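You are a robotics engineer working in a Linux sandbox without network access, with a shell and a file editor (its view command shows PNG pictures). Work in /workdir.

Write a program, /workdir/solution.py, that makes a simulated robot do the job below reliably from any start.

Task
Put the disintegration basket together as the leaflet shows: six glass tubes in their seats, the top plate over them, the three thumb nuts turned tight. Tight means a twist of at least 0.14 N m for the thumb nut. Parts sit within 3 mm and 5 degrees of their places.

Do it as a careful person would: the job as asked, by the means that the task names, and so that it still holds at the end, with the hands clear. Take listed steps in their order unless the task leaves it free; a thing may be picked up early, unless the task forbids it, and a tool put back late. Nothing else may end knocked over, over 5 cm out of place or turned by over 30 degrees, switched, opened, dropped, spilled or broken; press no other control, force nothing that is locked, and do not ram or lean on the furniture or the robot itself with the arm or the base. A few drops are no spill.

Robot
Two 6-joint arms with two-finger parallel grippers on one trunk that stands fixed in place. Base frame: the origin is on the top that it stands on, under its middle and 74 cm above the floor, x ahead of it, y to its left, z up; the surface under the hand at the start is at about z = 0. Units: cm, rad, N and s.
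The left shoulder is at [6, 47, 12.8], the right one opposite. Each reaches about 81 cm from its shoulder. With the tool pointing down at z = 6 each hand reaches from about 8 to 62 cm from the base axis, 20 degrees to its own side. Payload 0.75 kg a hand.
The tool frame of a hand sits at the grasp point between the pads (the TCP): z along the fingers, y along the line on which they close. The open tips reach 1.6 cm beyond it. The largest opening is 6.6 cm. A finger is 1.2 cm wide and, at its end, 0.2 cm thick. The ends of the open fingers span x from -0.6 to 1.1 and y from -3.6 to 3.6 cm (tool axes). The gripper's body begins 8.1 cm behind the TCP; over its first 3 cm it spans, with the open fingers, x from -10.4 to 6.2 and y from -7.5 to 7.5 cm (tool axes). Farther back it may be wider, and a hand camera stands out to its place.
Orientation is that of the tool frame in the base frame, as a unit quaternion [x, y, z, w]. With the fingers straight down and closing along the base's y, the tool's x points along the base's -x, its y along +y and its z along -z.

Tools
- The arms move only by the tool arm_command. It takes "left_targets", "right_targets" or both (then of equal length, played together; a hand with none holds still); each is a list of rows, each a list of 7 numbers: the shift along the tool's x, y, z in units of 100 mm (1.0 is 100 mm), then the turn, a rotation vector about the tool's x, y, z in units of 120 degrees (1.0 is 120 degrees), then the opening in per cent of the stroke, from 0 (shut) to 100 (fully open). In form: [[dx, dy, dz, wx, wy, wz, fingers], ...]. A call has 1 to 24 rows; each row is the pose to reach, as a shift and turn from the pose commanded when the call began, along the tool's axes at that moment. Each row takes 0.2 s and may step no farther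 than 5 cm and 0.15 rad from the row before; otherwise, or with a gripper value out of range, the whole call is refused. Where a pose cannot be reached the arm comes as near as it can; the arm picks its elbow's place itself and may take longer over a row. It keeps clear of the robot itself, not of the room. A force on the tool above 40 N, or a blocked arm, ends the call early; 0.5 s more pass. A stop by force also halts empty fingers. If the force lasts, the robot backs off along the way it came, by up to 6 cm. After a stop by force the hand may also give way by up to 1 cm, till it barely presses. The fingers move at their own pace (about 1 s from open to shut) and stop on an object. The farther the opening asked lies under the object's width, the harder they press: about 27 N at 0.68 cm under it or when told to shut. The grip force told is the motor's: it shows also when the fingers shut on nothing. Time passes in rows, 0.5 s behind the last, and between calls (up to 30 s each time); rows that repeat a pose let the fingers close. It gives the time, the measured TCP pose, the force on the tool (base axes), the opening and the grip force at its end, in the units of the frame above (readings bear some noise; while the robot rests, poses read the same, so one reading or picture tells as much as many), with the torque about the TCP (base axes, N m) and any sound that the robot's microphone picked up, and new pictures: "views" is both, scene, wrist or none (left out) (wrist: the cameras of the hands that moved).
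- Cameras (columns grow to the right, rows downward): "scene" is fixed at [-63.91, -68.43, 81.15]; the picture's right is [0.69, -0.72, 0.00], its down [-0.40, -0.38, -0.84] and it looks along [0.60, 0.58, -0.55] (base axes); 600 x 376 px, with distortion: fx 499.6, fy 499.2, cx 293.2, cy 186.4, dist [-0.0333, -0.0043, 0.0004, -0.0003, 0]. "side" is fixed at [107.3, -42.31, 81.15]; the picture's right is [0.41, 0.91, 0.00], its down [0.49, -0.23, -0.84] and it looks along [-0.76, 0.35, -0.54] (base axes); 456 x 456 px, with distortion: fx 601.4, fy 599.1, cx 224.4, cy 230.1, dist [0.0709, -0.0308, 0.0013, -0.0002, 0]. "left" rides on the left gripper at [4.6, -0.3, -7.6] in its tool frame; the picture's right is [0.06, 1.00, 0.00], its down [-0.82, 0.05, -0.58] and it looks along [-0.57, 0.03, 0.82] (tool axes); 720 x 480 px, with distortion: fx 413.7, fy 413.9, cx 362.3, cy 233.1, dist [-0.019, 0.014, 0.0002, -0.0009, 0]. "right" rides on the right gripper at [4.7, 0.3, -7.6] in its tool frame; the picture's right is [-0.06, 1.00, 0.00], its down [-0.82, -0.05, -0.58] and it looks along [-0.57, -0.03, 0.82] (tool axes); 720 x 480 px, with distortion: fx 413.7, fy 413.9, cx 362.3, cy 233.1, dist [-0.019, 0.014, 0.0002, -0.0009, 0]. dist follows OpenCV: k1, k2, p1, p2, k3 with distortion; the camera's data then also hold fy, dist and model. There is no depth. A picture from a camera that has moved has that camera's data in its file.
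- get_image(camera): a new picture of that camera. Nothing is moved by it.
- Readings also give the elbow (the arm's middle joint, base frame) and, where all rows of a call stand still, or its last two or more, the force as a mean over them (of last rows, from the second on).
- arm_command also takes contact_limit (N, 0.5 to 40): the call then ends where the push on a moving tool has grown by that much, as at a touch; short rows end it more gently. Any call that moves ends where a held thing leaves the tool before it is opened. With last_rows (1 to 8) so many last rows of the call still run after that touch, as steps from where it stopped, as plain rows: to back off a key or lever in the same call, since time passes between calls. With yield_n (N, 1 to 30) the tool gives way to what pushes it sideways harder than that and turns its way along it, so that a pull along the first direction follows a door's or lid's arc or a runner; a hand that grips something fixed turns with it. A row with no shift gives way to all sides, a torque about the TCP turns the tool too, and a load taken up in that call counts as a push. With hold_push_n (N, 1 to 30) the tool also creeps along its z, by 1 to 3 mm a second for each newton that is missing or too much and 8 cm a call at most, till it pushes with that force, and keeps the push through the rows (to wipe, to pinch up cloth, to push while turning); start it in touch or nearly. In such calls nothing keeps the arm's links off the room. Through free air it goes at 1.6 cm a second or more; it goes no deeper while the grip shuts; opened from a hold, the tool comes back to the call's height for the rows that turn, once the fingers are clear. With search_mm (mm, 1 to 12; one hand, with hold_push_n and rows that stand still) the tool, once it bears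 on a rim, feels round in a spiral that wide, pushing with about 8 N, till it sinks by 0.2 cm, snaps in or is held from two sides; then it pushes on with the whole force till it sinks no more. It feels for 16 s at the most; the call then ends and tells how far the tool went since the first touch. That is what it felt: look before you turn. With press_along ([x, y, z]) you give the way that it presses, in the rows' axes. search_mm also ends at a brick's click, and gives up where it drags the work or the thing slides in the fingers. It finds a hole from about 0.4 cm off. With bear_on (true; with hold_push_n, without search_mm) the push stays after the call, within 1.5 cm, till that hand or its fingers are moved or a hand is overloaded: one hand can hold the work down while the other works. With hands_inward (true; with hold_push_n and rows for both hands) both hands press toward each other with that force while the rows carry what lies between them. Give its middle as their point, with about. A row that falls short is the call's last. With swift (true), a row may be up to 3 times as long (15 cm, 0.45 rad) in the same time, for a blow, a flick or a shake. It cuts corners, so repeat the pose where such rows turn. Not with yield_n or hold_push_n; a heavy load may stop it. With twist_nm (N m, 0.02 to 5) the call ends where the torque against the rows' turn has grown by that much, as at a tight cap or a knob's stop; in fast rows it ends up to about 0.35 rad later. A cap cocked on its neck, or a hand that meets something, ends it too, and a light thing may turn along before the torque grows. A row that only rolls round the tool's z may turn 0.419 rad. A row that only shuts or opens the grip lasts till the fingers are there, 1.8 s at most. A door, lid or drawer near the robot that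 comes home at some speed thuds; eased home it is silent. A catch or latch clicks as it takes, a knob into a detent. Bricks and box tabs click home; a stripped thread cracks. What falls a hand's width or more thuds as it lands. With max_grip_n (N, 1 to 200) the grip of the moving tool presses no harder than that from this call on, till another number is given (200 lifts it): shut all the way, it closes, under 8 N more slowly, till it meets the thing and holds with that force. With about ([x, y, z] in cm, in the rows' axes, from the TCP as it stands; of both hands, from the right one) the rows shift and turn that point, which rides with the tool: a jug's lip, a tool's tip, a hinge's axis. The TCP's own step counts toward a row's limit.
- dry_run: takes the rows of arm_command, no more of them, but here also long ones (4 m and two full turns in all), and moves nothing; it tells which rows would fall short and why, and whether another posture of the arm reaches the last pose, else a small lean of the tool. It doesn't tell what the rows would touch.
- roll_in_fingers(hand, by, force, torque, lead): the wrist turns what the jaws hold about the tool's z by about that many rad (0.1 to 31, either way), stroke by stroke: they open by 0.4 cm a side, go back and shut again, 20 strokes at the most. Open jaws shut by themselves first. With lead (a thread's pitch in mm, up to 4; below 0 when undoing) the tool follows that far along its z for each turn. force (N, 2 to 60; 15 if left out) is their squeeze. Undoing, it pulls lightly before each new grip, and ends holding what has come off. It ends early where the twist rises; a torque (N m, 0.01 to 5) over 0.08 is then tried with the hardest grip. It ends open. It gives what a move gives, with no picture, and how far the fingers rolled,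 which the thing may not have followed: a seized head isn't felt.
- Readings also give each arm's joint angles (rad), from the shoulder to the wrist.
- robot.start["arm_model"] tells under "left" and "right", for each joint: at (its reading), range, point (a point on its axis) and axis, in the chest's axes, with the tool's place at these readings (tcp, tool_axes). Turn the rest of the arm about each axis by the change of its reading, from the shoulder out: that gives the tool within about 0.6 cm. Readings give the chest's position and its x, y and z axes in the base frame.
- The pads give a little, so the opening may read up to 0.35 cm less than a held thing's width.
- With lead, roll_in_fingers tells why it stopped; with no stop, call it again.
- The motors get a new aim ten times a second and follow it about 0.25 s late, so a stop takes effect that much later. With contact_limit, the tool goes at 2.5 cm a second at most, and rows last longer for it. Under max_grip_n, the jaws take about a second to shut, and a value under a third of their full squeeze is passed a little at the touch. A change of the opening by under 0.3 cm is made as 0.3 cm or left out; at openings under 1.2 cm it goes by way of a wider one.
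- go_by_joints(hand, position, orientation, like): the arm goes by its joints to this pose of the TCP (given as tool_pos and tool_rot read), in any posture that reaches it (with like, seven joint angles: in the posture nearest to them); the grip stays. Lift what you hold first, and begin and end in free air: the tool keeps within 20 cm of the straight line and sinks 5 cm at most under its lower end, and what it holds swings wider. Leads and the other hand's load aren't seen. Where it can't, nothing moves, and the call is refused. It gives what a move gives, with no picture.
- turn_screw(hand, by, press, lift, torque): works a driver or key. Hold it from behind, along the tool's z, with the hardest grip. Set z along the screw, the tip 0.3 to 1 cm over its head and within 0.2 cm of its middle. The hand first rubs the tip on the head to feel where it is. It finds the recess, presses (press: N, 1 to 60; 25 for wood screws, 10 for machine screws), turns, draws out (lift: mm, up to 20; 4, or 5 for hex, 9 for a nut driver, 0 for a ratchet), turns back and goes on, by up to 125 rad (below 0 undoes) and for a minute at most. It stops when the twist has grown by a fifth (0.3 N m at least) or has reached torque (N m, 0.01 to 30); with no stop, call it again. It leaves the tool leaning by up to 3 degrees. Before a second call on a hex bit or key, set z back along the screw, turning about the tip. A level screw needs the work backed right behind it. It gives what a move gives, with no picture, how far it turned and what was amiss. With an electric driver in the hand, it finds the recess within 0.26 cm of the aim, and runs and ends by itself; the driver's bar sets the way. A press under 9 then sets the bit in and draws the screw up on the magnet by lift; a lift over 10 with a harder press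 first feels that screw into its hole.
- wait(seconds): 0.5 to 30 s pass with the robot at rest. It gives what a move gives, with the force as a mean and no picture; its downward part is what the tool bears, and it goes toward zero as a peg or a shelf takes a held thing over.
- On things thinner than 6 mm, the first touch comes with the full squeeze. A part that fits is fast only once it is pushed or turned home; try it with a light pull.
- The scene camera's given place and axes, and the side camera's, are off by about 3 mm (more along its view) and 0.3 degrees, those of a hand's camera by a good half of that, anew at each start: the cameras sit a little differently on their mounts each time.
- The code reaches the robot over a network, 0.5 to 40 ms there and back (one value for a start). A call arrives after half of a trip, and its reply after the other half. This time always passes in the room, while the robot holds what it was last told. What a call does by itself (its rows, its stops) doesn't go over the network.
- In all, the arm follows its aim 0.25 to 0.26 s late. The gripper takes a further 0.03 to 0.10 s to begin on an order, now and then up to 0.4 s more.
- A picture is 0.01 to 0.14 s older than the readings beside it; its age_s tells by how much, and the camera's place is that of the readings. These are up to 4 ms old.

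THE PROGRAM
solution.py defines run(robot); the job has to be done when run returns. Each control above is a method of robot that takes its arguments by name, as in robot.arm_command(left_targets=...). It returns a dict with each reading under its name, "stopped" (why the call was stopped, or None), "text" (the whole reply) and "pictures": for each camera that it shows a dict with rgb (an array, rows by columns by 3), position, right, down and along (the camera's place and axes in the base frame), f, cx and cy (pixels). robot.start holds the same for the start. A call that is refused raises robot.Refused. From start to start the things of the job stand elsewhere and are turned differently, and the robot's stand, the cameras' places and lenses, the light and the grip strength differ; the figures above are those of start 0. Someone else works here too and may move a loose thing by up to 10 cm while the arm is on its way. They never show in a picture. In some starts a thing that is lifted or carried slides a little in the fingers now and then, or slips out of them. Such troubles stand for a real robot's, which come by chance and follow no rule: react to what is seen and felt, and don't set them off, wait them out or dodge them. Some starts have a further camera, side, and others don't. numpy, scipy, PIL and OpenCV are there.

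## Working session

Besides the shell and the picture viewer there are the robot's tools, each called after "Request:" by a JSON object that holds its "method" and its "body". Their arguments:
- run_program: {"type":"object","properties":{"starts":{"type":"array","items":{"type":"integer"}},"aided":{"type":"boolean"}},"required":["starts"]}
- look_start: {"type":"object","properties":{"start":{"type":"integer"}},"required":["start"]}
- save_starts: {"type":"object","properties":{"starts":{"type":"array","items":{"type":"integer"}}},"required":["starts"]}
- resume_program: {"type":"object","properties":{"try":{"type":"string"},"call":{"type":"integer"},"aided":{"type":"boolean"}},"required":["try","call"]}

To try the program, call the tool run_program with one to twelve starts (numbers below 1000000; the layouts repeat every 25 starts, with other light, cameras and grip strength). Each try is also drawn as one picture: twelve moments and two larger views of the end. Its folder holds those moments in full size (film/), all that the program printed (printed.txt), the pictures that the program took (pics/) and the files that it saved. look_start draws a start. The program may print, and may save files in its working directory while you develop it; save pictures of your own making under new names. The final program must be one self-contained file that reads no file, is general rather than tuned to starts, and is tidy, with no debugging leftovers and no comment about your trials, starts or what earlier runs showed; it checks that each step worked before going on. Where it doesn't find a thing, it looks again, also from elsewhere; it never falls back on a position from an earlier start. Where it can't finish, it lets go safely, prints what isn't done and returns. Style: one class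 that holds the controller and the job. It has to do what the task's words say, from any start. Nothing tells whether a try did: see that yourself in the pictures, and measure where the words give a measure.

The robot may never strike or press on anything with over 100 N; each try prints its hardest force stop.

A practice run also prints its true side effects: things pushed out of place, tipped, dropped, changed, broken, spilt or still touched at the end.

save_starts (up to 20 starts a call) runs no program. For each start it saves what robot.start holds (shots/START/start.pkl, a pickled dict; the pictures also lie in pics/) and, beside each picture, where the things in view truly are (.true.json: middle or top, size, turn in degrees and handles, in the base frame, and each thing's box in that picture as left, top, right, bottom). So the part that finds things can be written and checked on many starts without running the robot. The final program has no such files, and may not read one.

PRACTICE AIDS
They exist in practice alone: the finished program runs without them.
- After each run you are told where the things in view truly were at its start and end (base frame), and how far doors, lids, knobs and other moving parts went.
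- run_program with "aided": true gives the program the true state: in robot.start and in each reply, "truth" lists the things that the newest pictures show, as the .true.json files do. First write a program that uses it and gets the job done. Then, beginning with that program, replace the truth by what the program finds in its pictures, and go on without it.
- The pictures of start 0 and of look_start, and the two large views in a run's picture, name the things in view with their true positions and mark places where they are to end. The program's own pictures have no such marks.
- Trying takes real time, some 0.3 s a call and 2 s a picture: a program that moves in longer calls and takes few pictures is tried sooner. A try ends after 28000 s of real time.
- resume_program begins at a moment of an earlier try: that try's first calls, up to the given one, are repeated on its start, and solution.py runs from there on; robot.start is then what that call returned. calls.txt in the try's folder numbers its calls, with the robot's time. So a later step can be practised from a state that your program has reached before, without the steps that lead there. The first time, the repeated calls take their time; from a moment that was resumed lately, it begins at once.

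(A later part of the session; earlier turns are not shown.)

Request:
{"method": "run_program", "body": {"starts": [18,13], "aided": true}}

```text
start 18: the program ran to its end; ended at 604 s after 556 calls; force stops 0; side effects: db tube1 is still touched; picture: runs/024_start18/film.png
truly, at the start (base frame, cm): basket frame middle [20.6, -0.5, 4.6], turned -14.0 degrees; basket tube middle [13.4, 34.4, 3.9], turned 34.0 degrees; basket tube middle [20.2, 24.0, 4.7], turned -152.0 degrees; basket tube middle [16.6, 15.2, 4.7], turned -173.0 degrees; basket tube middle [29.9, 21.3, 1.2], turned -90.0 degrees; basket tube middle [8.2, 24.9, 1.3], turned -86.0 degrees; basket tube middle [23.8, 13.0, 3.9], turned -53.0 degrees; basket top plate middle [23.0, -19.0, 3.2], turned 58.0 degrees; thumb nut middle [10.1, -31.0, 0.6], turned -5.0 degrees; thumb nut middle [21.6, -36.5, 0.6], turned 63.0 degrees; thumb nut middle [23.8, -30.4, 1.4], turned -140.0 degrees; basket leaflet middle [43.0, 6.1, 13.3], turned -92.0 degrees; basket tube holder middle [20.0, 23.5, 1.0], turned -90.0 degrees; top plate holder middle [21.2, -24.7, 0.4], turned -88.0 degrees
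truly, at the end (base frame, cm): basket frame middle [19.6, 2.6, 4.6], turned -13.0 degrees; basket tube middle [13.4, 34.4, 3.9], turned 34.0 degrees; basket tube middle [20.5, -0.4, 5.6], turned -78.0 degrees; basket tube middle [16.6, 15.2, 4.7], turned -173.0 degrees; basket tube middle [29.9, 21.3, 1.2], turned -90.0 degrees; basket tube middle [8.2, 24.9, 1.3], turned -86.0 degrees; basket tube middle [23.8, 13.0, 3.9], turned -53.0 degrees; basket top plate middle [23.0, -19.0, 3.2], turned 58.0 degrees; thumb nut middle [10.1, -31.0, 0.6], turned -5.0 degrees; thumb nut middle [21.6, -36.5, 0.6], turned 63.0 degrees; thumb nut middle [23.8, -30.4, 1.4], turned -140.0 degrees; basket leaflet middle [43.0, 6.1, 13.3], turned -92.0 degrees; basket tube holder middle [20.0, 23.5, 1.0], turned -90.0 degrees; top plate holder middle [21.2, -24.7, 0.4], turned -88.0 degrees
0 [0.48 0.52 0.26 0.41 0.34 0.51 0.11 0.09 0.06 0.63 0.09 0.47 0.38 0.37 0.29 0.32 0.32 0.32] 0.7777777777777778
1 [ 0.08 -0.01 -0.    0.03  0.33  0.01  0.    0.33  0.33  0.01  0.14  0.34  0.02  0.23  0.01  0.36 -0.01  0.48] 0.3333333333333333
2 [ 0.01 -0.01  0.    0.03  0.01  0.02 -0.    0.47  0.42  0.43  0.38  0.   -0.01 -0.01  0.02 -0.02 -0.   -0.01] 0.2222222222222222
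END (0, False, set(), set()) troubles 0 calls 556 sim 604 real 648 cpu 19

start 13: the program ran to its end; ended at 654 s after 595 calls; force stops 0; side effects: db tube3 is still touched; picture: runs/024_start13/film.png
truly, at the start (base frame, cm): basket frame middle [19.7, -2.7, 4.6], turned -165.0 degrees; basket tube middle [3.2, 31.0, 3.9], turned -141.0 degrees; basket tube middle [10.7, 12.5, 3.9], turned 58.0 degrees; basket tube middle [18.6, 17.8, 4.7], turned 126.0 degrees; basket tube middle [18.6, 29.3, 4.7], turned -90.0 degrees; basket tube middle [20.6, 34.4, 3.9], turned -120.0 degrees; basket tube middle [21.3, 13.3, 3.9], turned -164.0 degrees; basket top plate middle [10.9, -18.8, 3.2], turned 177.0 degrees; thumb nut middle [8.2, -33.8, 1.4], turned -69.0 degrees; thumb nut middle [17.8, -35.2, 1.4], turned 57.0 degrees; thumb nut middle [14.4, -26.8, 1.4], turned -134.0 degrees; basket leaflet middle [41.6, -3.2, 13.3], turned -96.0 degrees; basket tube holder middle [15.0, 23.5, 1.0], turned -90.0 degrees; top plate holder middle [14.0, -26.4, 0.4], turned -89.0 degrees
truly, at the end (base frame, cm): basket frame middle [16.6, 0.1, 4.6], turned -162.0 degrees; basket tube middle [3.2, 31.0, 3.9], turned -141.0 degrees; basket tube middle [10.7, 12.5, 3.9], turned 58.0 degrees; basket tube middle [18.6, 17.8, 4.7], turned 126.0 degrees; basket tube middle [18.6, -1.9, 5.5], turned -157.0 degrees; basket tube middle [20.6, 34.4, 3.9], turned -120.0 degrees; basket tube middle [21.3, 13.3, 3.9], turned -164.0 degrees; basket top plate middle [10.9, -18.8, 3.2], turned 177.0 degrees; thumb nut middle [8.2, -33.8, 1.4], turned -69.0 degrees; thumb nut middle [17.8, -35.2, 1.4], turned 57.0 degrees; thumb nut middle [14.4, -26.8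, 1.4], turned -134.0 degrees; basket leaflet middle [41.6, -3.2, 13.3], turned -96.0 degrees; top plate holder middle [14.0, -26.4, 0.4], turned -89.0 degrees; basket tube holder middle [15.0, 23.5, 1.0], turned -90.0 degrees
0 [ 0.   -0.01 -0.03  0.02  0.57 -0.06  0.62  0.44 -0.07 -0.03  0.06  0.41 -0.01  0.07  0.56  0.74 -0.03  0.21] 0.3333333333333333
1 [-0.    0.24 -0.02  0.39  0.63 -0.02  0.42 -0.04 -0.04 -0.03  0.28 -0.01  0.31 -0.04  0.07  0.23  0.29 -0.03] 0.3333333333333333
2 [ 0.01 -0.04  0.02 -0.04 -0.06 -0.01 -0.06 -0.07 -0.05 -0.03 -0.05  0.4  -0.02  0.38  0.32 -0.04 -0.03  0.  ] 0.16666666666666666
END (0, False, set(), set()) troubles 0 calls 595 sim 654 real 713 cpu 21
```

```bash
cd /workdir && ls && wc -l src/*.py
```

```text
bak
dev
pics
runs
shots
solution.py
src
start0
v
  201 src/p1_geometry.py
  118 src/p2_space.py
  371 src/p3_vision.py
  260 src/p4_finding.py
   27 src/p4z_grips.py
  329 src/p5_control.py
  211 src/p6_seeing.py
  163 src/p7_handling.py
  175 src/p8_job.py
 1855 total
```

```bash
cd /workdir && cat src/p5*.py
```

```text
# ------------------------------------------------------------------------------------ the job

CLEAR_Z = 9.3
UNEXPLORED = [block(pose(), (-12, -44, 0), (38, 44, 10))]
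SURVEY = ((20, 3, 0), (26, 13, 0), (29, 25, 0), (27, 38, 0), (18, 24, 1.4), (15, 33, 0), (2, 32, 0), (0, 21, 0), (12, 14, 0))
SLACK = {'tube': (0.02, 0.02, 0.001, 0.3, 0.3, 0.1), 'nut': (0.01, 0.01, 0.001, 0.3, 0.3, 0.03),
         'plate': (0.05, 0.05, 0.2, 1, 1, 0.3), 'basket': (0.003, 0.003, 0.2, 1, 1, 0.2)}


def other_hand(hand):
    return HANDS[1 - HANDS.index(hand)]


class Trouble(Exception):
    """A step did not work and has to be tried afresh."""


class BasketJob:
    """The controller of both arms, and the job."""

    def __init__(self, robot):
        self.robot = robot
        start = robot.start
        self.arms = {}
        for hand in HANDS:
            chain = make_chain(start['arm_model'][hand], np.array(start['chest position']))
            seen = make_view(start['pictures'][hand] if hand in start['pictures']
                             else robot.get_image(camera=hand)['pictures'][hand])
            self.arms[hand] = Record(
                chain=chain, q=chain.at.copy(), bias=np.zeros(6), fingers=STROKE, load=None, in_step=False,
                given_mount=inv(chain.tool) @ seen.pose, offsets=np.zeros(6), mount_error=np.zeros(6), tip_seen=None)
        self.note(start)
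        for arm in self.arms.values():
            arm.aim = arm.q - SAG * gravity_load(arm.chain, arm.q)
        self.random = np.random.default_rng(0)
        self.basket = None
        self.parts, self.boards, self.blanks = [], [], []
        self.leaflet = leaflet_solids(flat_pose(30, 0, 0), 64)
        self.unexplored = UNEXPLORED

    # ------------------------------------------------------------------------------ the arms

    def note(self, reply):
        """Take the readings of a reply."""
        for hand, arm in self.arms.items():
            q = np.array(reply[hand + '_joint angles'])[JOINTS]
            T, axes, points = forward(arm.chain, q)
            J = jacobian(T, axes, points)[3:]
            arm.q = q + J.T @ np.linalg.solve(J @ J.T + 100 * np.eye(3), reply[hand + '_tool_pos'] - T[:3, 3])
            arm.opening = reply[hand + '_opening']
            arm.force = np.array(reply[hand + '_contact_force'])
            arm.twist = -T[:3, 2] @ reply[hand + '_ft_torque']
        return reply

    def tool(self, hand, q=None):
        """The calibrated pose of the tool."""
        arm = self.arms[hand]
        return forward(arm.chain, (arm.q if q is None else q) + arm.offsets)[0]

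    def mount(self, hand):
        """The calibrated pose of the hand's camera in the tool frame."""
        arm = self.arms[hand]
        return arm.given_mount @ nudge(arm.mount_error)

    def shoulder(self, hand):
        return self.arms[hand].chain.points[1]

    def outward(self, hand, point):
        """The heading from the arm's shoulder to the point."""
        return heading(np.asarray(point)[:2] - self.shoulder(hand)[:2])

    def nearer_hand(self, point):
        return min(HANDS, key=lambda hand: norm((point - self.shoulder(hand))[:2]))

    def solve(self, hand, T, seed=None, spare=0.1):
        """Joint readings at which the tool has the pose T, with spare angle to limits and stretched joints, or None."""
        arm = self.arms[hand]
        q = posture(arm.chain, T) if seed is None else inverse(arm.chain, T, seed + arm.offsets)
        if q is None:
            return None
        q = q - arm.offsets
        low = np.maximum(arm.chain.limits[:, 0], (-9, -9, 0.2, -2.3, 0.2, -9))
        high = np.minimum(arm.chain.limits[:, 1], (9, 9, 9, 2.3, 9, 9))
        return q if (q > low + spare).all() and (q < high - spare).all() else None

    def line(self, hand, goal, step=1.0, start=None):
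        """Joint readings along the straight way to goal, or None where the arm cannot follow it."""
        q = self.arms[hand].q if start is None else start
        begin = self.tool(hand, q)
        way = difference(goal, begin)
        count = int(max(norm(way[3:]) / step, norm(way[:3]) / 0.1)) + 1
        path = []
        for k in range(1, count + 1):
            ahead = self.solve(hand, blend(begin, goal, k / count), q, 0.0)
            if ahead is None or np.abs(ahead - q).max() > 0.6:
                return None
            path.append(q := ahead)
        return path

    def sweep(self, hand, start, goal, step=3.0):
        """Joint readings along the straight way in joint space."""
        coarse = [self.tool(hand, start + s * (goal - start)) for s in np.linspace(0, 1, 7)]
        ways = np.array([difference(b, a) for a, b in zip(coarse, coarse[1:])])
        count = int(6 * max(norm(ways[:, 3:], axis=1).max() / step, norm(ways[:, :3], axis=1).max() / 0.125)) + 1
        return [start + (goal - start) * k / count for k in range(1, count + 1)]

    def resting_aim(self, hand, q):
        """The motors' aim that holds the arm at q with no friction at work."""
        arm = self.arms[hand]
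        return q + arm.bias - SAG * gravity_load(arm.chain, q)

    def follow(self, hand, path, learn=True, **options):
        """Drive through a list of joint readings, leading each joint by its sag and friction."""
        arm = self.arms[hand]
        aims, q, aim = [], arm.q, arm.aim
        sense = np.zeros(6)
        for ahead in path:
            moving = np.abs(ahead - q) > 0.0007
            sense = np.where(moving, np.sign(ahead - q), sense)
            aim = np.where(sense != 0, self.resting_aim(hand, ahead) + sense * DEAD_BAND, aim)
            aims.append(aim)
            q = np.where(moving, ahead, q)
        self.send(hand, aims + [aim], **options)
        if learn:
            arm.bias = np.clip(arm.bias + np.where(sense != 0, 0.6 * np.clip(path[-1] - arm.q, -0.03, 0.03), 0), -0.05, 0.05)

    def send(self, hand, aims, **options):
        """Send motor aims as rows of arm_command."""
        arm = self.arms[hand]
        begin = last = forward(arm.chain, arm.aim)[0]
        steps = []
        for aim in aims:
            goal = forward(arm.chain, aim)[0]
            way = difference(goal, last)
            count = int(max(norm(way[3:]) / 4.8, norm(way[:3]) / 0.145)) + 1
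            steps += [blend(last, goal, k / count) for k in range(1, count + 1)]
            last = goal
        arm.aim = aims[-1]
        for first in range(0, len(steps), 24):
            moves = [inv(begin) @ T for T in steps[first:first + 24]]
            self.command(hand, [(M, arm.fingers) for M in moves], **options)
            begin = begin @ moves[-1]

    def command(self, hand, moves, **options):
        """One call of arm_command; each move is a pose in the tool frame and an opening."""
        arm = self.arms[hand]
        rows = [[*map(float, np.r_[M[:3, 3] / 10, turn_vector(M[:3, :3]) / np.radians(120), 100 * width / STROKE])]
                for M, width in moves]
        try:
            stopped = self.note(self.robot.arm_command(**{hand + '_targets': rows}, **options))['stopped']
        except self.robot.Refused as refusal:
            stopped = str(refusal)
        if stopped:
            arm.aim, arm.in_step = arm.q.copy(), False
            raise Trouble(stopped)

    def jump(self, hand, q):
        """Go by joints to these readings; this also makes the motors' aim known exactly."""
        arm = self.arms[hand]
        aim = q - SAG * gravity_load(arm.chain, q) + np.sign(q - arm.q) * DEAD_BAND
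        T = forward(arm.chain, aim)[0]
        try:
            reply = self.note(self.robot.go_by_joints(
                hand=hand, position=T[:3, 3].tolist(), orientation=Rotation.from_matrix(T[:3, :3]).as_quat().tolist(),
                like=np.insert(aim, 2, 0.0).tolist()))
        except self.robot.Refused:
            return
        arm.in_step = not reply['stopped']
        arm.aim, arm.bias = aim if arm.in_step else arm.q.copy(), np.zeros(6)

    def move(self, hand, goal, step=1.0, **options):
        """Move the tool straight to a pose."""
        path = self.line(hand, goal, step)
        if path is None:
            raise Trouble('a pose is out of reach')
        self.follow(hand, path, **options)

    def settle(self, hand, goal, within=0.05, point=(0, 0, 0), height=0.15, tries=7):
        """Move to a pose and correct until the given point of the tool lies close to its place."""
        for _ in range(tries):
            now = self.tool(hand)
            miss = apply(goal, point) - apply(now, point)
            if norm(miss[:2]) < within and abs(miss[2]) < height and norm(difference(goal, now)[:3]) < 0.015:
                break
            self.move(hand, goal)
            within *= 1.1

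    def joint_steps(self, hand, goal, point):
        """The steps of waist, shoulder, wrist and roll that bring a point of the tool, and its heading, to those of goal.

        Also gives how far the step of each joint takes the point.
        """
        arm = self.arms[hand]
        T, axes, points = forward(arm.chain, arm.q + arm.offsets)
        J = jacobian(T @ pose(None, point), axes, points)[2:] * (1, 1, 0, 0, 1, 1)
        steps = np.linalg.lstsq(J, difference(goal @ pose(None, point), T @ pose(None, point))[2:])[0]
        return steps, (J[1:] * steps).T

    def sink(self, hand, goal, point, depth):
        """Lower a point of the tool through its place in goal and on by depth; gives how far below that place it got.

        The point is lined up first. Then the shoulder alone moves, since each joint that moves adds scatter.
        """
        arm = self.arms[hand]
        for attempt in range(8):
            steps, ways = self.joint_steps(hand, goal, point)
            if norm(ways[0] + ways[4]) < 0.025 + 0.005 * attempt and abs(steps[5] - steps[0]) < 0.006:
                break
            self.follow(hand, [arm.q + steps * (1, 0, 0, 0, 1, 1)])
        level, angle = apply(goal, point)[2], arm.q[1] + steps[1]
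        for down in np.arange(0.25, depth + 0.4, 0.25):
            self.follow(hand, [np.r_[arm.q[0], angle - down * steps[1] / ways[1, 2], arm.q[2:]]], learn=False)
            sunk = level - apply(self.tool(hand), point)[2]
            if sunk > depth - 0.1 or down - sunk > 0.6:
                break
        return sunk

    def grip(self, hand, width, **options):
        """Set the fingers to a width, with the arm at ease so that it does not creep; gives the opening reached."""
        arm = self.arms[hand]
        self.send(hand, [self.resting_aim(hand, arm.q)])
        arm.fingers = float(np.clip(width, 0, STROKE))
        self.command(hand, [(np.eye(4), arm.fingers)] * 3, **options)
        return arm.opening

    # ------------------------------------------------------------------------- keeping clear

    def fixtures(self):
        """What stands on the table other than the parts."""
        bases = [flat_pose(*self.shoulder(hand)[:2], 0) for hand in HANDS]
        return MAST + self.leaflet + [cylinder(base, *size) for base in bases for size in ((11.0, 0, 2.5), (7.5, 0, 16))]

    def things(self, skip=None):
        """The solids of all that stands on the table, but for the part skip and what the hands hold."""
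        left_out = [skip] + [arm.load for arm in self.arms.values()]
        parts = [part for part in self.parts if not any(part is other for other in left_out)]
        return self.fixtures() + self.boards + [solid for part in parts for solid in part_solids(part)]

    def obstacles(self, hand, skip=None):
        """The solids that this hand has to keep clear of."""
        other = self.arms[other_hand(hand)]
        return [TABLE] + self.unexplored + self.things(skip) + arm_solids(other.chain, other.q + other.offsets, other.opening)

    def skin(self, hand, opening=None):
        """The points of the hand and of its load, in tool axes, with the room that each needs."""
        arm = self.arms[hand]
        points = hand_points(max(arm.opening, arm.fingers) if opening is None else opening)
        if arm.load is None:
            return points
        carried = apply(arm.load.held, PART_SKIN[arm.load.kind])
        return np.vstack([points, np.c_[carried, np.full(len(carried), 0.4)]])

    def room(self, hand, postures, skin, solids):
        """The least spare room that hand and forearm have in these postures."""
        arm = self.arms[hand]
        points, needs = [], []
        for q in postures:
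            T, _, joints = forward(arm.chain, q + arm.offsets)
            points += [apply(T, skin[:, :3]), np.linspace(joints[2], joints[4], 8)]
            needs += [skin[:, 3], np.full(8, 5.0)]
        return (distances(np.vstack(points), solids) - np.concatenate(needs)).min()

    def route(self, hand, goal):
        """A clear way to the posture goal as a list of joint readings, or None.

        It leads over the tops of all parts where it can, since one may have been moved since it was seen.
        """
        start = self.arms[hand].q
        skin, solids = self.skin(hand), self.obstacles(hand)
        ends = [min(0.5, self.room(hand, [q], skin, solids) - 0.1) for q in (start, goal)]
        far = norm(difference(self.tool(hand, goal), self.tool(hand)) * (6, 6, 6, 1, 1, 0)) > 4
        first, last = (far * max(0, CLEAR_Z + 0.7 - apply(self.tool(hand, q), skin[:, :3])[:, 2].min()) for q in (start, goal))

        def raised(q, height):
            T = self.tool(hand, q)
            inward = polar(self.outward(hand, T[:3, 3]), -1.0)
            tries = (self.solve(hand, shifted(T, height * (Z + back * inward)), q) for back in (0, 0.4, 0.8))
            return next((found for found in tries if found is not None), None) if height else q

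        def detours():
            for more in (0, 3, 7, 12):
                yield [raised(start, first + more), raised(goal, last + more)]
            for height in (0, 4, 8):
                yield from ([raised(start, height)], [raised(goal, height)], [raised(start, height), raised(goal, height)])
            home = self.home(hand)
            yield from ([raised(start, a), home, raised(goal, b)] for a in (first + 2, 0) for b in (last + 2, 0))
            for _ in range(25):
                middle = (start + goal + home) / 3 + self.random.normal(0, (0.3, 0.2, 0.2, 0.4, 0.2, 0.8))
                yield [raised(start, 5), self.solve(hand, self.tool(hand, middle), middle), raised(goal, 5)]

        for vias in detours():
            if any(via is None for via in vias):
                continue
            stops = [start, *(via for via in vias if via is not start and via is not goal), goal]
            legs = list(zip(stops, stops[1:]))
            needs = [min([0.5] + ends[:1] * (a is start) + ends[1:] * (b is goal)) for a, b in legs]
            if all(self.room(hand, self.sweep(hand, a, b, 1.5), skin, solids) >= need for (a, b), need in zip(legs, needs)):
                return [q for a, b in legs for q in self.sweep(hand, a, b) + [b]][:-1]
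        return None

    def travel(self, hand, goal, opening=None):
        """Go to a posture round all that is known to stand in the way."""
        arm = self.arms[hand]
        if opening is not None:
            arm.fingers = opening
        path = None if goal is None else self.route(hand, goal)
        if path is None:
            raise Trouble('there is no clear way for the arm')
        self.follow(hand, path)
        if not arm.in_step and self.room(hand, [goal], self.skin(hand), self.obstacles(hand)) > 1.0:
            self.jump(hand, goal)

    def home(self, hand):
        """The posture in which the arm waits, high over its own side."""
        shoulder = self.shoulder(hand)
        way = -np.sign(shoulder[1]) * 0.75
        return self.solve(hand, pose(downward(way), (*(shoulder + polar(way, 19))[:2], 27)))

    def park(self, hand):
        if np.abs(self.arms[hand].q - self.home(hand)).max() > 0.15:
            self.travel(hand, self.home(hand))

    def effort(self, hand, q):
        """How far the posture is from the present one and from easy ones."""
        return (0.3 * norm(q - self.arms[hand].q) + 0.3 * abs(q[3]) + 0.15 * abs(q[5])
                + 3 * max(0.6 - q[2], 0) + 3 * max(0.7 - q[4], 0))
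```

```bash
cd /workdir && cat src/p6*.py src/p7*.py
```

```text
    # -------------------------------------------------------------------------------- looking

    def look(self, hand):
        """A new picture of the hand's camera, with the calibrated pose of the camera."""
        arm = self.arms[hand]
        view = make_view(self.robot.get_image(camera=hand)['pictures'][hand])
        q = inverse(arm.chain, view.pose @ inv(arm.given_mount), arm.q)
        if q is not None:
            arm.q = q
        view.hand, view.q, view.opening = hand, arm.q.copy(), arm.opening
        return self.place_view(view)

    def place_view(self, view):
        view.mount = self.mount(view.hand)
        view.tool = self.tool(view.hand, view.q)
        view.pose = view.tool @ view.mount
        return view

    def viewpoint(self, hand, target, distance, yaw, pitch=0.0, angle=0.42):
        """The tool pose that shows target at this distance, angle away from the tool's z."""
        R = downward(yaw, pitch)
        sight = R @ (-np.sin(angle), 0, np.cos(angle))
        return pose(R, np.asarray(target) - distance * sight - R @ self.mount(hand)[:3, 3])

    def observe(self, hand, target, distance, swing=0.0, pitch=0.0, angle=0.42, opening=STROKE):
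        """Take a picture of target from as near to the wished viewpoint as there is room; None if there is none."""
        arm = self.arms[hand]
        opening = None if arm.load else opening
        skin, solids = self.skin(hand, opening), self.obstacles(hand)
        changes = itertools.product((0, 0.5, -0.5, 1.0, -1.0, 1.6, -1.6, 2.4, -2.4), (0, -0.2, 0.2, -0.4, 0.4, -0.65), (0, 3, 7))
        for turned, tipped, farther in sorted(changes, key=lambda c: abs(c[0]) + 2 * abs(c[1]) + 0.25 * c[2]):
            yaw = self.outward(hand, target) + swing + turned
            q = self.solve(hand, self.viewpoint(hand, target, distance + farther, yaw, pitch + tipped, angle), spare=0.15)
            if q is not None and self.room(hand, [q], skin, solids) > 0.7:
                self.travel(hand, q, opening)
                return self.look(hand)
        return None

    # --------------------------------------------------------------------------- calibration

    def calibrate(self):
        """Calibrate both arms on pictures of the frame, again if it has moved meanwhile."""
        for attempt in range(3):
            sightings = []
            for hand in HANDS:
                sightings += self.sight_frame(hand, sightings, 0.25 * attempt)
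                self.park(hand)
            place, misfit = self.adjust_arms(sightings)
            if misfit < 1.3:
                break
        self.basket = Record(kind='basket', pose=place, filled=set(), capped=False, nuts=set(), tight=set())

    def sight_frame(self, hand, earlier, swing):
        """Fitted pictures of the frame from all round."""
        side = np.sign(self.shoulder(hand)[1])
        views, sightings = [], []
        guess = earlier[-1].pose if earlier else None
        for spot in ((20, 0, 1), (20, 8 * side, 1), (20, -8 * side, 1), (12, 0, 1), (28, 0, 1)):
            view = self.observe(hand, spot if guess is None else guess[:3, 3], 30, swing, 0.1)
            fit = view and find_disc(view, 'frame', (2, -24, 40, 24))
            if fit:
                break
        else:
            raise Trouble('the basket frame was not found')
        guess = fit.pose if guess is None else guess
        for turned, pitch, distance in ((0, 0, 23), (1.2, 0, 22), (0.6, -0.35, 24), (0, 0.3, 21), (-0.6, -0.35, 24),
                                        (-1.3, 0, 22), (0, -0.45, 27), (None, 0, 0)):
            if fit:
                thirds = round(wrap(heading(guess[:3, 0]) - heading(fit.pose[:3, 0])) / (2 * np.pi / 3))
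                fit = fit_model([view], fit.pose @ flat_pose(0, 0, 0, thirds * 2 * np.pi / 3), frame_edges, (2, 2))
                spread = inv(fit.information) + np.diag([0.0015] * 3 + [0.03] * 3) ** 2
                sightings.append(Record(hand=hand, q=view.q, pose=fit.pose, seen=inv(view.pose) @ fit.pose,
                                        weight=np.linalg.cholesky(inv(spread)).T))
                views.append(view)
            if turned is not None:
                centre = sightings[-1].pose[:3, 3] * (1, 1, 0) + Z
                view = self.observe(hand, centre, distance, side * turned + swing, pitch, 0.45)
                fit = view and find_disc(view, 'frame', around(centre, 9))
        self.arms[hand].tip_seen = see_fingertips(views)
        return sightings

    def adjust_arms(self, sightings):
        """Find each arm's joint offsets and camera mount that make all sightings agree; gives the frame's pose."""
        guess = sightings[-1].pose
        spread = np.array([0.04, 0.015, 0.015, 0.06, 0.03, 0.05] + [0.003] * 3 + [0.15] * 3)

        def place(x):
            return flat_pose(guess[0, 3] + x[24], guess[1, 3] + x[25], 0, heading(guess[:3, 0]) + x[26])

        def misfit(x):
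            out = []
            for k, (hand, arm) in enumerate(self.arms.items()):
                errors = x[12 * k:12 * k + 12]
                mount = arm.given_mount @ nudge(errors[6:])
                for s in sightings:
                    if s.hand == hand:
                        seen = forward(arm.chain, s.q + errors[:6])[0] @ mount @ s.seen
                        out.append(s.weight @ difference(inv(seen) @ place(x), np.eye(4)))
                out.append(errors / spread)
                if arm.tip_seen is not None:
                    out.append((apply(mount, arm.tip_seen) - (PAD_X, 0, TIP)) / 0.01)
            return np.concatenate(out)

        scale = np.r_[spread, spread, 1, 1, 0.05]
        x = least_squares(misfit, np.zeros(27), x_scale=scale, max_nfev=5).x
        result = least_squares(misfit, x, x_scale=scale, loss='soft_l1', f_scale=2.0, max_nfev=5)
        for k, arm in enumerate(self.arms.values()):
            arm.offsets, arm.mount_error = result.x[12 * k:12 * k + 6], result.x[12 * k + 6:12 * k + 12]
        return place(result.x), np.sqrt(np.mean(result.fun ** 2))


    # ------------------------------------------------------------------- where the parts are

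    def surface(self, point):
        """The spot under the point on the table or on a holder."""
        return np.array([*point[:2], BOARD_TOP * (distances(np.array([(*point[:2], 0.4)]), self.boards)[0] < 0)])

    def stood_up(self, T):
        """The pose set level on its surface if it is nearly so."""
        return pose(align(T[:3, 2], Z) @ T[:3, :3], self.surface(T[:3, 3])) if T[2, 2] > 0.993 else T

    def loose(self, kind):
        return [part for part in self.parts if part.kind == kind]

    def forget(self, part):
        self.parts = [other for other in self.parts if other is not part]

    def survey(self, afresh):
        """Look over the whole table and list the loose parts anew."""
        self.unexplored, self.parts, views = UNEXPLORED, [], []
        for hand in HANDS:
            self.park(hand)
        for hand in HANDS:
            side, off = np.sign(self.shoulder(hand)[1]), self.random.uniform(-2, 2, 3) * (1, 1, 0) * bool(self.boards)
            views += [view for x, y, swing in SURVEY if (view := self.observe(hand, off + (x, y * side, 2), 32, swing * side, 0.15))]
            self.park(hand)
        foot = find_leaflet(views)
        self.leaflet = self.leaflet if foot is None else leaflet_solids(foot, LEAFLET_WIDTH + 5)
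        self.boards = find_holders(views)
        self.parts = [self.basket]
        if afresh:
            self.find_basket()
        discs = [cylinder(self.basket.pose, DISC_R, 0, 13)]
        for view in views if not self.basket.capped else ():
            fit = find_disc(view, 'plate', around(on_level(view, view.centre, 1)[0], 13), 0.5)
            if fit and distances(fit.pose[None, :3, 3], discs)[0] > 2:
                self.parts.append(Record(kind='plate', pose=fit.pose))
                discs.append(cylinder(fit.pose, DISC_R, -1, 10))
                break
        if len(self.basket.filled) < 6:
            self.parts += [Record(kind='tube', pose=self.stood_up(T)) for T in find_tubes(views, TABLE_AREA, self.fixtures() + discs)]
        taken = self.fixtures() + discs + [solid for tube in self.loose('tube') for solid in part_solids(tube)]
        spots = [(merit - 0.1 * sum(norm(spot[:2] - blank[:2]) < 1.5 for blank in self.blanks), spot)
                 for spot, merit in nut_candidates(views, TABLE_AREA)
                 if distances(np.array([spot + 1.4 * Z]), taken + [peg for peg in self.boards if peg[15]])[0] > 0.8]
        for merit, spot in sorted(spots, key=lambda pair: -pair[0])[:3 - len(self.basket.nuts)]:
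            self.parts.append(Record(kind='nut', pose=pose(None, self.surface(spot)), merit=merit, expected=None))
        self.unexplored = []

    def find_basket(self):
        """Find the basket afresh, and see which of its seats and studs are taken."""
        basket, views = self.basket, []
        centre = basket.pose[:3, 3] + 4 * Z
        hand = self.nearer_hand(centre)
        for swing in (0, 0.9, -0.9):
            view = self.observe(hand, centre, 30, swing, 0.1)
            for reach, step, yaws in ((1.2, 0.1, (0, -5, 5)), (11, 0.2, range(-60, 61, 5))) if view and not views else ():
                fit = locate(view, [basket.pose @ flat_pose(0, 0, 0, yaw) for yaw in np.radians(yaws)], model_of(basket),
                             square_grid(reach, step), SLACK['basket'])
                if fit.score > 0.6:
                    basket.pose, views = fit.pose, [view]
                    break
        if not views:
            raise Trouble('the basket was not found')
        views = [view for swing in (0.5, -0.8) if (view := self.observe(hand, basket.pose[:3, 3] + 6 * Z, 22, swing, 0.2))] or views
        self.relocate(basket, views[-1])
        if basket.capped:
            basket.nuts = {stud for stud in range(3) if max(nut_on_stud(view, basket, stud).score for view in views) > 0.6}
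            basket.tight &= basket.nuts
        else:
            basket.filled = {seat for seat in range(6) if np.mean([tube_in_seat(view, basket, seat) for view in views]) > 0.55}
        self.park(hand)

    def relocate(self, part, view, reach=1.2):
        """Measure a part's place afresh; it has to be near where it was."""
        load = self.arms[view.hand].load
        yaws = (0, 0.08, -0.08) if part.kind in ('basket', 'plate') else (0,)
        fit = locate(beside(view, load) if load else view, [part.pose @ flat_pose(0, 0, 0, yaw) for yaw in yaws],
                     model_of(part), square_grid(reach, 0.08), SLACK[part.kind])
        if fit.score < 0.5 or fit.count < 30:
            raise Trouble(f'the {part.kind} is not where it was')
        part.pose = fit.pose
        return fit

    def see_load(self, view):
        """Measure how the part lies in the fingers; it may have slid along their pads."""
        arm = self.arms[view.hand]
        load = arm.load
        if abs(arm.opening - load.width) > 0.25:
            raise Trouble(f'the {load.kind} has slipped out')
        slack = {'tube': (0.05, 0.05, 0.001, 0.3, 0.3, 0.1), 'nut': (0.01, 0.01, 0.001, 0.3, 0.3, 0.02), 'plate': FREE}[load.kind]
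        fit = locate(view, [view.tool @ load.held], model_of(load), square_grid(0.32, 0.04) @ view.tool[:3, :3].T, slack)
        if fit.score < 0.7:
            starts = [view.tool @ pose(turn(tilt * Y), Z) @ pose(None, -Z) @ load.held for tilt in np.arange(-0.3, 0.31, 0.05)]
            shifts = square_grid(1.0, 0.08) @ view.tool[:3, [0, 2, 1]].T
            slid = locate(view, starts, model_of(load), shifts, slack)
            fit = slid if slid.score > fit.score + 0.12 else fit
        if fit.score < 0.45:
            raise Trouble(f'the {load.kind} is not seen in the fingers')
        load.held = inv(view.tool) @ fit.pose
        return fit

    # ------------------------------------------------------------------------------ handling

    def ranked(self, hand, options, least=0.0, skip=None):
        """The options (tool pose, way back from it, opening, cost) for which the hand has reach and room, the best first."""
        solids, found = self.obstacles(hand, skip), []
        for option in options:
            postures = [self.solve(hand, shifted(option.pose, share * option.back)) for share in (0, 0.5, 1)]
            if any(q is None for q in postures):
                continue
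            room = self.room(hand, postures, hand_points(option.opening), solids)
            if room >= least:
                cost = option.cost + self.effort(hand, postures[0]) - 5 * min(room, 0.5)
                found.append(Record(**{**vars(option), 'hand': hand, 'q': postures[0], 'hover': postures[2], 'cost': cost}))
        return sorted(found, key=lambda option: option.cost)

    def best(self, hand, options, least=0.0):
        """The best option that the hand can get to."""
        for option in self.ranked(hand, options, least)[:6]:
            if self.route(hand, option.hover) is not None:
                return option
        raise Trouble('there is no room for the hand')

    def reach_for(self, part, grip):
        """Bring the open fingers round a part, guided by the camera; gives the last picture on the way."""
        hand, relative = grip.hand, inv(part.pose) @ grip.pose
        self.travel(hand, grip.hover, grip.opening)
        for _ in range(3):
            view, before = self.look(hand), grip.pose
            self.relocate(part, view)
            grip.pose = part.pose @ relative
            if not self.ranked(hand, [grip], -0.15):
                raise Trouble('there is no room for the hand')
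            self.settle(hand, shifted(grip.pose, 0.8 * grip.back), 0.12, height=0.3)
            if norm(difference(grip.pose, before)[3:]) < 0.6:
                break
        self.move(hand, shifted(grip.pose, 0.2 * grip.back), 0.7)
        self.settle(hand, grip.pose, 0.08, (0, 0, TIP), 0.1)
        return view

    def take(self, part, grip, width):
        """Grip a part and lift it clear."""
        hand, arm = grip.hand, self.arms[grip.hand]
        view = self.reach_for(part, grip)
        slack = np.maximum(SLACK[part.kind], (0, 0, 0, 0, 0, 0.3))
        part.pose = fit_model([view, self.look(hand)], part.pose, model_of(part), (6, 4, 3, 2, 2), slack).pose
        if abs(self.grip(hand, 0) - width) > 0.3:
            raise Trouble(f'the fingers missed the {part.kind}')
        arm.load, part.width, part.held = part, arm.opening, inv(self.tool(hand)) @ part.pose
        part.up = getattr(grip, 'up', Z)
        self.move(hand, shifted(self.tool(hand), 3 * Z), 0.5)
        self.see_load(self.look(hand))

    def let_go(self, hand, wider=0.8, back=4.0):
        """Open the fingers a little and draw them straight back."""
        arm = self.arms[hand]
        if arm.load:
            arm.load.pose, arm.load = self.tool(hand) @ arm.load.held, None
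        self.grip(hand, arm.opening + wider)
        self.move(hand, self.tool(hand) @ pose(None, -back * Z), 0.8)

    def free_spots(self, hand, margin):
        """Bare spots of the table within easy reach, the nearest to the hand first."""
        spots = grid_points(TABLE_AREA, 2.5).reshape(-1, 3).astype(float)
        spots = spots[np.abs(norm((spots - self.shoulder(hand))[:, :2], axis=1) - 33) < 13]
        spots = spots[(spots[:, 0] > -2) & (spots[:, 0] < 34) & (np.abs(spots[:, 1]) < 42)]
        solids = self.things() + [cylinder(self.basket.pose, DISC_R + 4, 0, 9)]
        free = np.min([distances(spots + z * Z, solids) for z in (0.4, 3)], axis=0)
        worth = np.minimum(free, margin + 3) - 0.08 * norm((spots - self.tool(hand)[:3, 3])[:, :2], axis=1)
        return [spots[k] for k in np.argsort(-worth) if free[k] > margin]

    def set_down(self, hand):
        """Put the part in the hand down on a free spot, with the side up that it was gripped for."""
        load = self.arms[hand].load

        def tool_pose(spot, yaw):
            R = self.tool(hand)[:3, :3]
            R = align(R @ load.held[:3, :3] @ load.up, Z) @ R
            R = turn((yaw - heading(R[:, 1])) * Z) @ R
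            points = apply(pose(R) @ load.held, PART_SKIN[load.kind])
            return pose(R, spot - (*points.mean(0)[:2], points[:, 2].min()))

        spots = self.free_spots(hand, DISC_R + 1.5 if load.kind == 'plate' else 3.0)
        for first in range(0, len(spots), 12):
            options = [Record(pose=tool_pose(spot, yaw), back=3 * Z, opening=load.width + 1, cost=0.03 * k, spot=spot, yaw=yaw)
                       for k, spot in enumerate(spots[first:first + 12]) for yaw in np.radians(np.arange(0, 360, 20))]
            with suppress(Trouble):
                option = self.best(hand, options, -0.1)
                break
        else:
            raise Trouble('there is no free spot on the table')
        self.travel(hand, option.hover)
        self.see_load(self.look(hand))
        goal = tool_pose(option.spot, option.yaw)
        self.settle(hand, shifted(goal, 0.8 * Z), 0.3, height=0.2)
        self.move(hand, shifted(goal, -0.15 * Z), 0.2, learn=False)
        self.let_go(hand, 1.0)
        load.pose = self.stood_up(load.pose)

    def mate(self, hand, places, clear, entry, rest):
        """Lower the part in the hand into its place on the basket; gives the place that was chosen.

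        Over a place, the part moves freely at the height clear, meets the basket at entry, and comes to rest at rest.
        """
        load, basket = self.arms[hand].load, self.basket

        def goal(place, height, off=0.0):
            return shifted(basket.pose @ place.offset, height * Z + off) @ inv(load.held)

        def measure():
            view = self.look(hand)
            self.see_load(view)
            self.relocate(basket, view)

        place = self.best(hand, [Record(**vars(place), pose=goal(place, 0), back=(clear + 1.5) * Z, opening=load.width + 0.7)
                                 for place in places], -0.2)
        self.travel(hand, place.hover)
        measure()
        self.settle(hand, goal(place, clear), 0.12, load.held[:3, 3], 0.2)
        for attempt in range(7):
            self.settle(hand, goal(place, entry + 0.5), 0.2, load.held[:3, 3])
            measure()
            off = polar(2.4 * attempt, 0.03 * attempt * (attempt > 1))
            if self.sink(hand, goal(place, entry, off), load.held[:3, 3], entry - rest) > max(0.25, entry - rest - 0.35):
                self.let_go(hand, 0.7, 5.5)
                return place
            self.move(hand, shifted(self.tool(hand), (entry + 0.5 - rest) * Z))
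        self.move(hand, goal(place, clear + 1))
        raise Trouble(f'the {load.kind} does not go into its place')

    def shift_basket(self, goal):
        """Move the basket to a pose on the table: by the plate's stem if that is on, or else by a post; gives the hand."""
        basket = self.basket
        motion = goal @ inv(basket.pose)
        if basket.capped:
            grips = upright_grips(shifted(basket.pose, (SHOULDER + STEM_TOP) * Z), 2.2, np.radians(np.arange(0, 360, 15)), [2.8], 0.1)
        else:
            grips = [grip for a in POST_ANGLES for depth in ([0.75] if basket.filled else [3.5]) for grip in upright_grips(
                basket.pose @ flat_pose(*polar(a, POST_RING, POST_TOP), a), depth, np.pi / 2 + np.radians([0, 25, 155, 180, 205, 335]), [2.4])]
        lift = 0.5 * Z * (not basket.filled)
        for grip in sorted((g for hand in HANDS for g in self.ranked(hand, grips)), key=lambda g: g.cost):
            hand = grip.hand
            path = self.line(hand, shifted(motion @ grip.pose, lift), start=grip.q)
            if path and abs(path[-1][5]) < 2.8 and self.room(hand, path, hand_points(2.8), self.obstacles(hand, basket)) > 0.3:
                break
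        else:
            raise Trouble('there is no room to move the basket')
        self.park(other_hand(hand))
        self.reach_for(basket, grip)
        if self.grip(hand, 0) < 0.2:
            raise Trouble('the fingers missed the basket')
        held = inv(self.tool(hand)) @ basket.pose
        end = motion @ self.tool(hand)
        try:
            self.move(hand, shifted(self.tool(hand), lift), 0.3)
            self.move(hand, shifted(end, lift), 0.7)
            self.move(hand, end, 0.2, learn=False)
        finally:
            T = self.tool(hand) @ held
            basket.pose = flat_pose(*T[:2, 3], basket.pose[2, 3], heading(T[:3, 0]))
        self.let_go(hand, 1.2, 5.0)
        self.relocate(basket, self.look(hand))
        return hand
```

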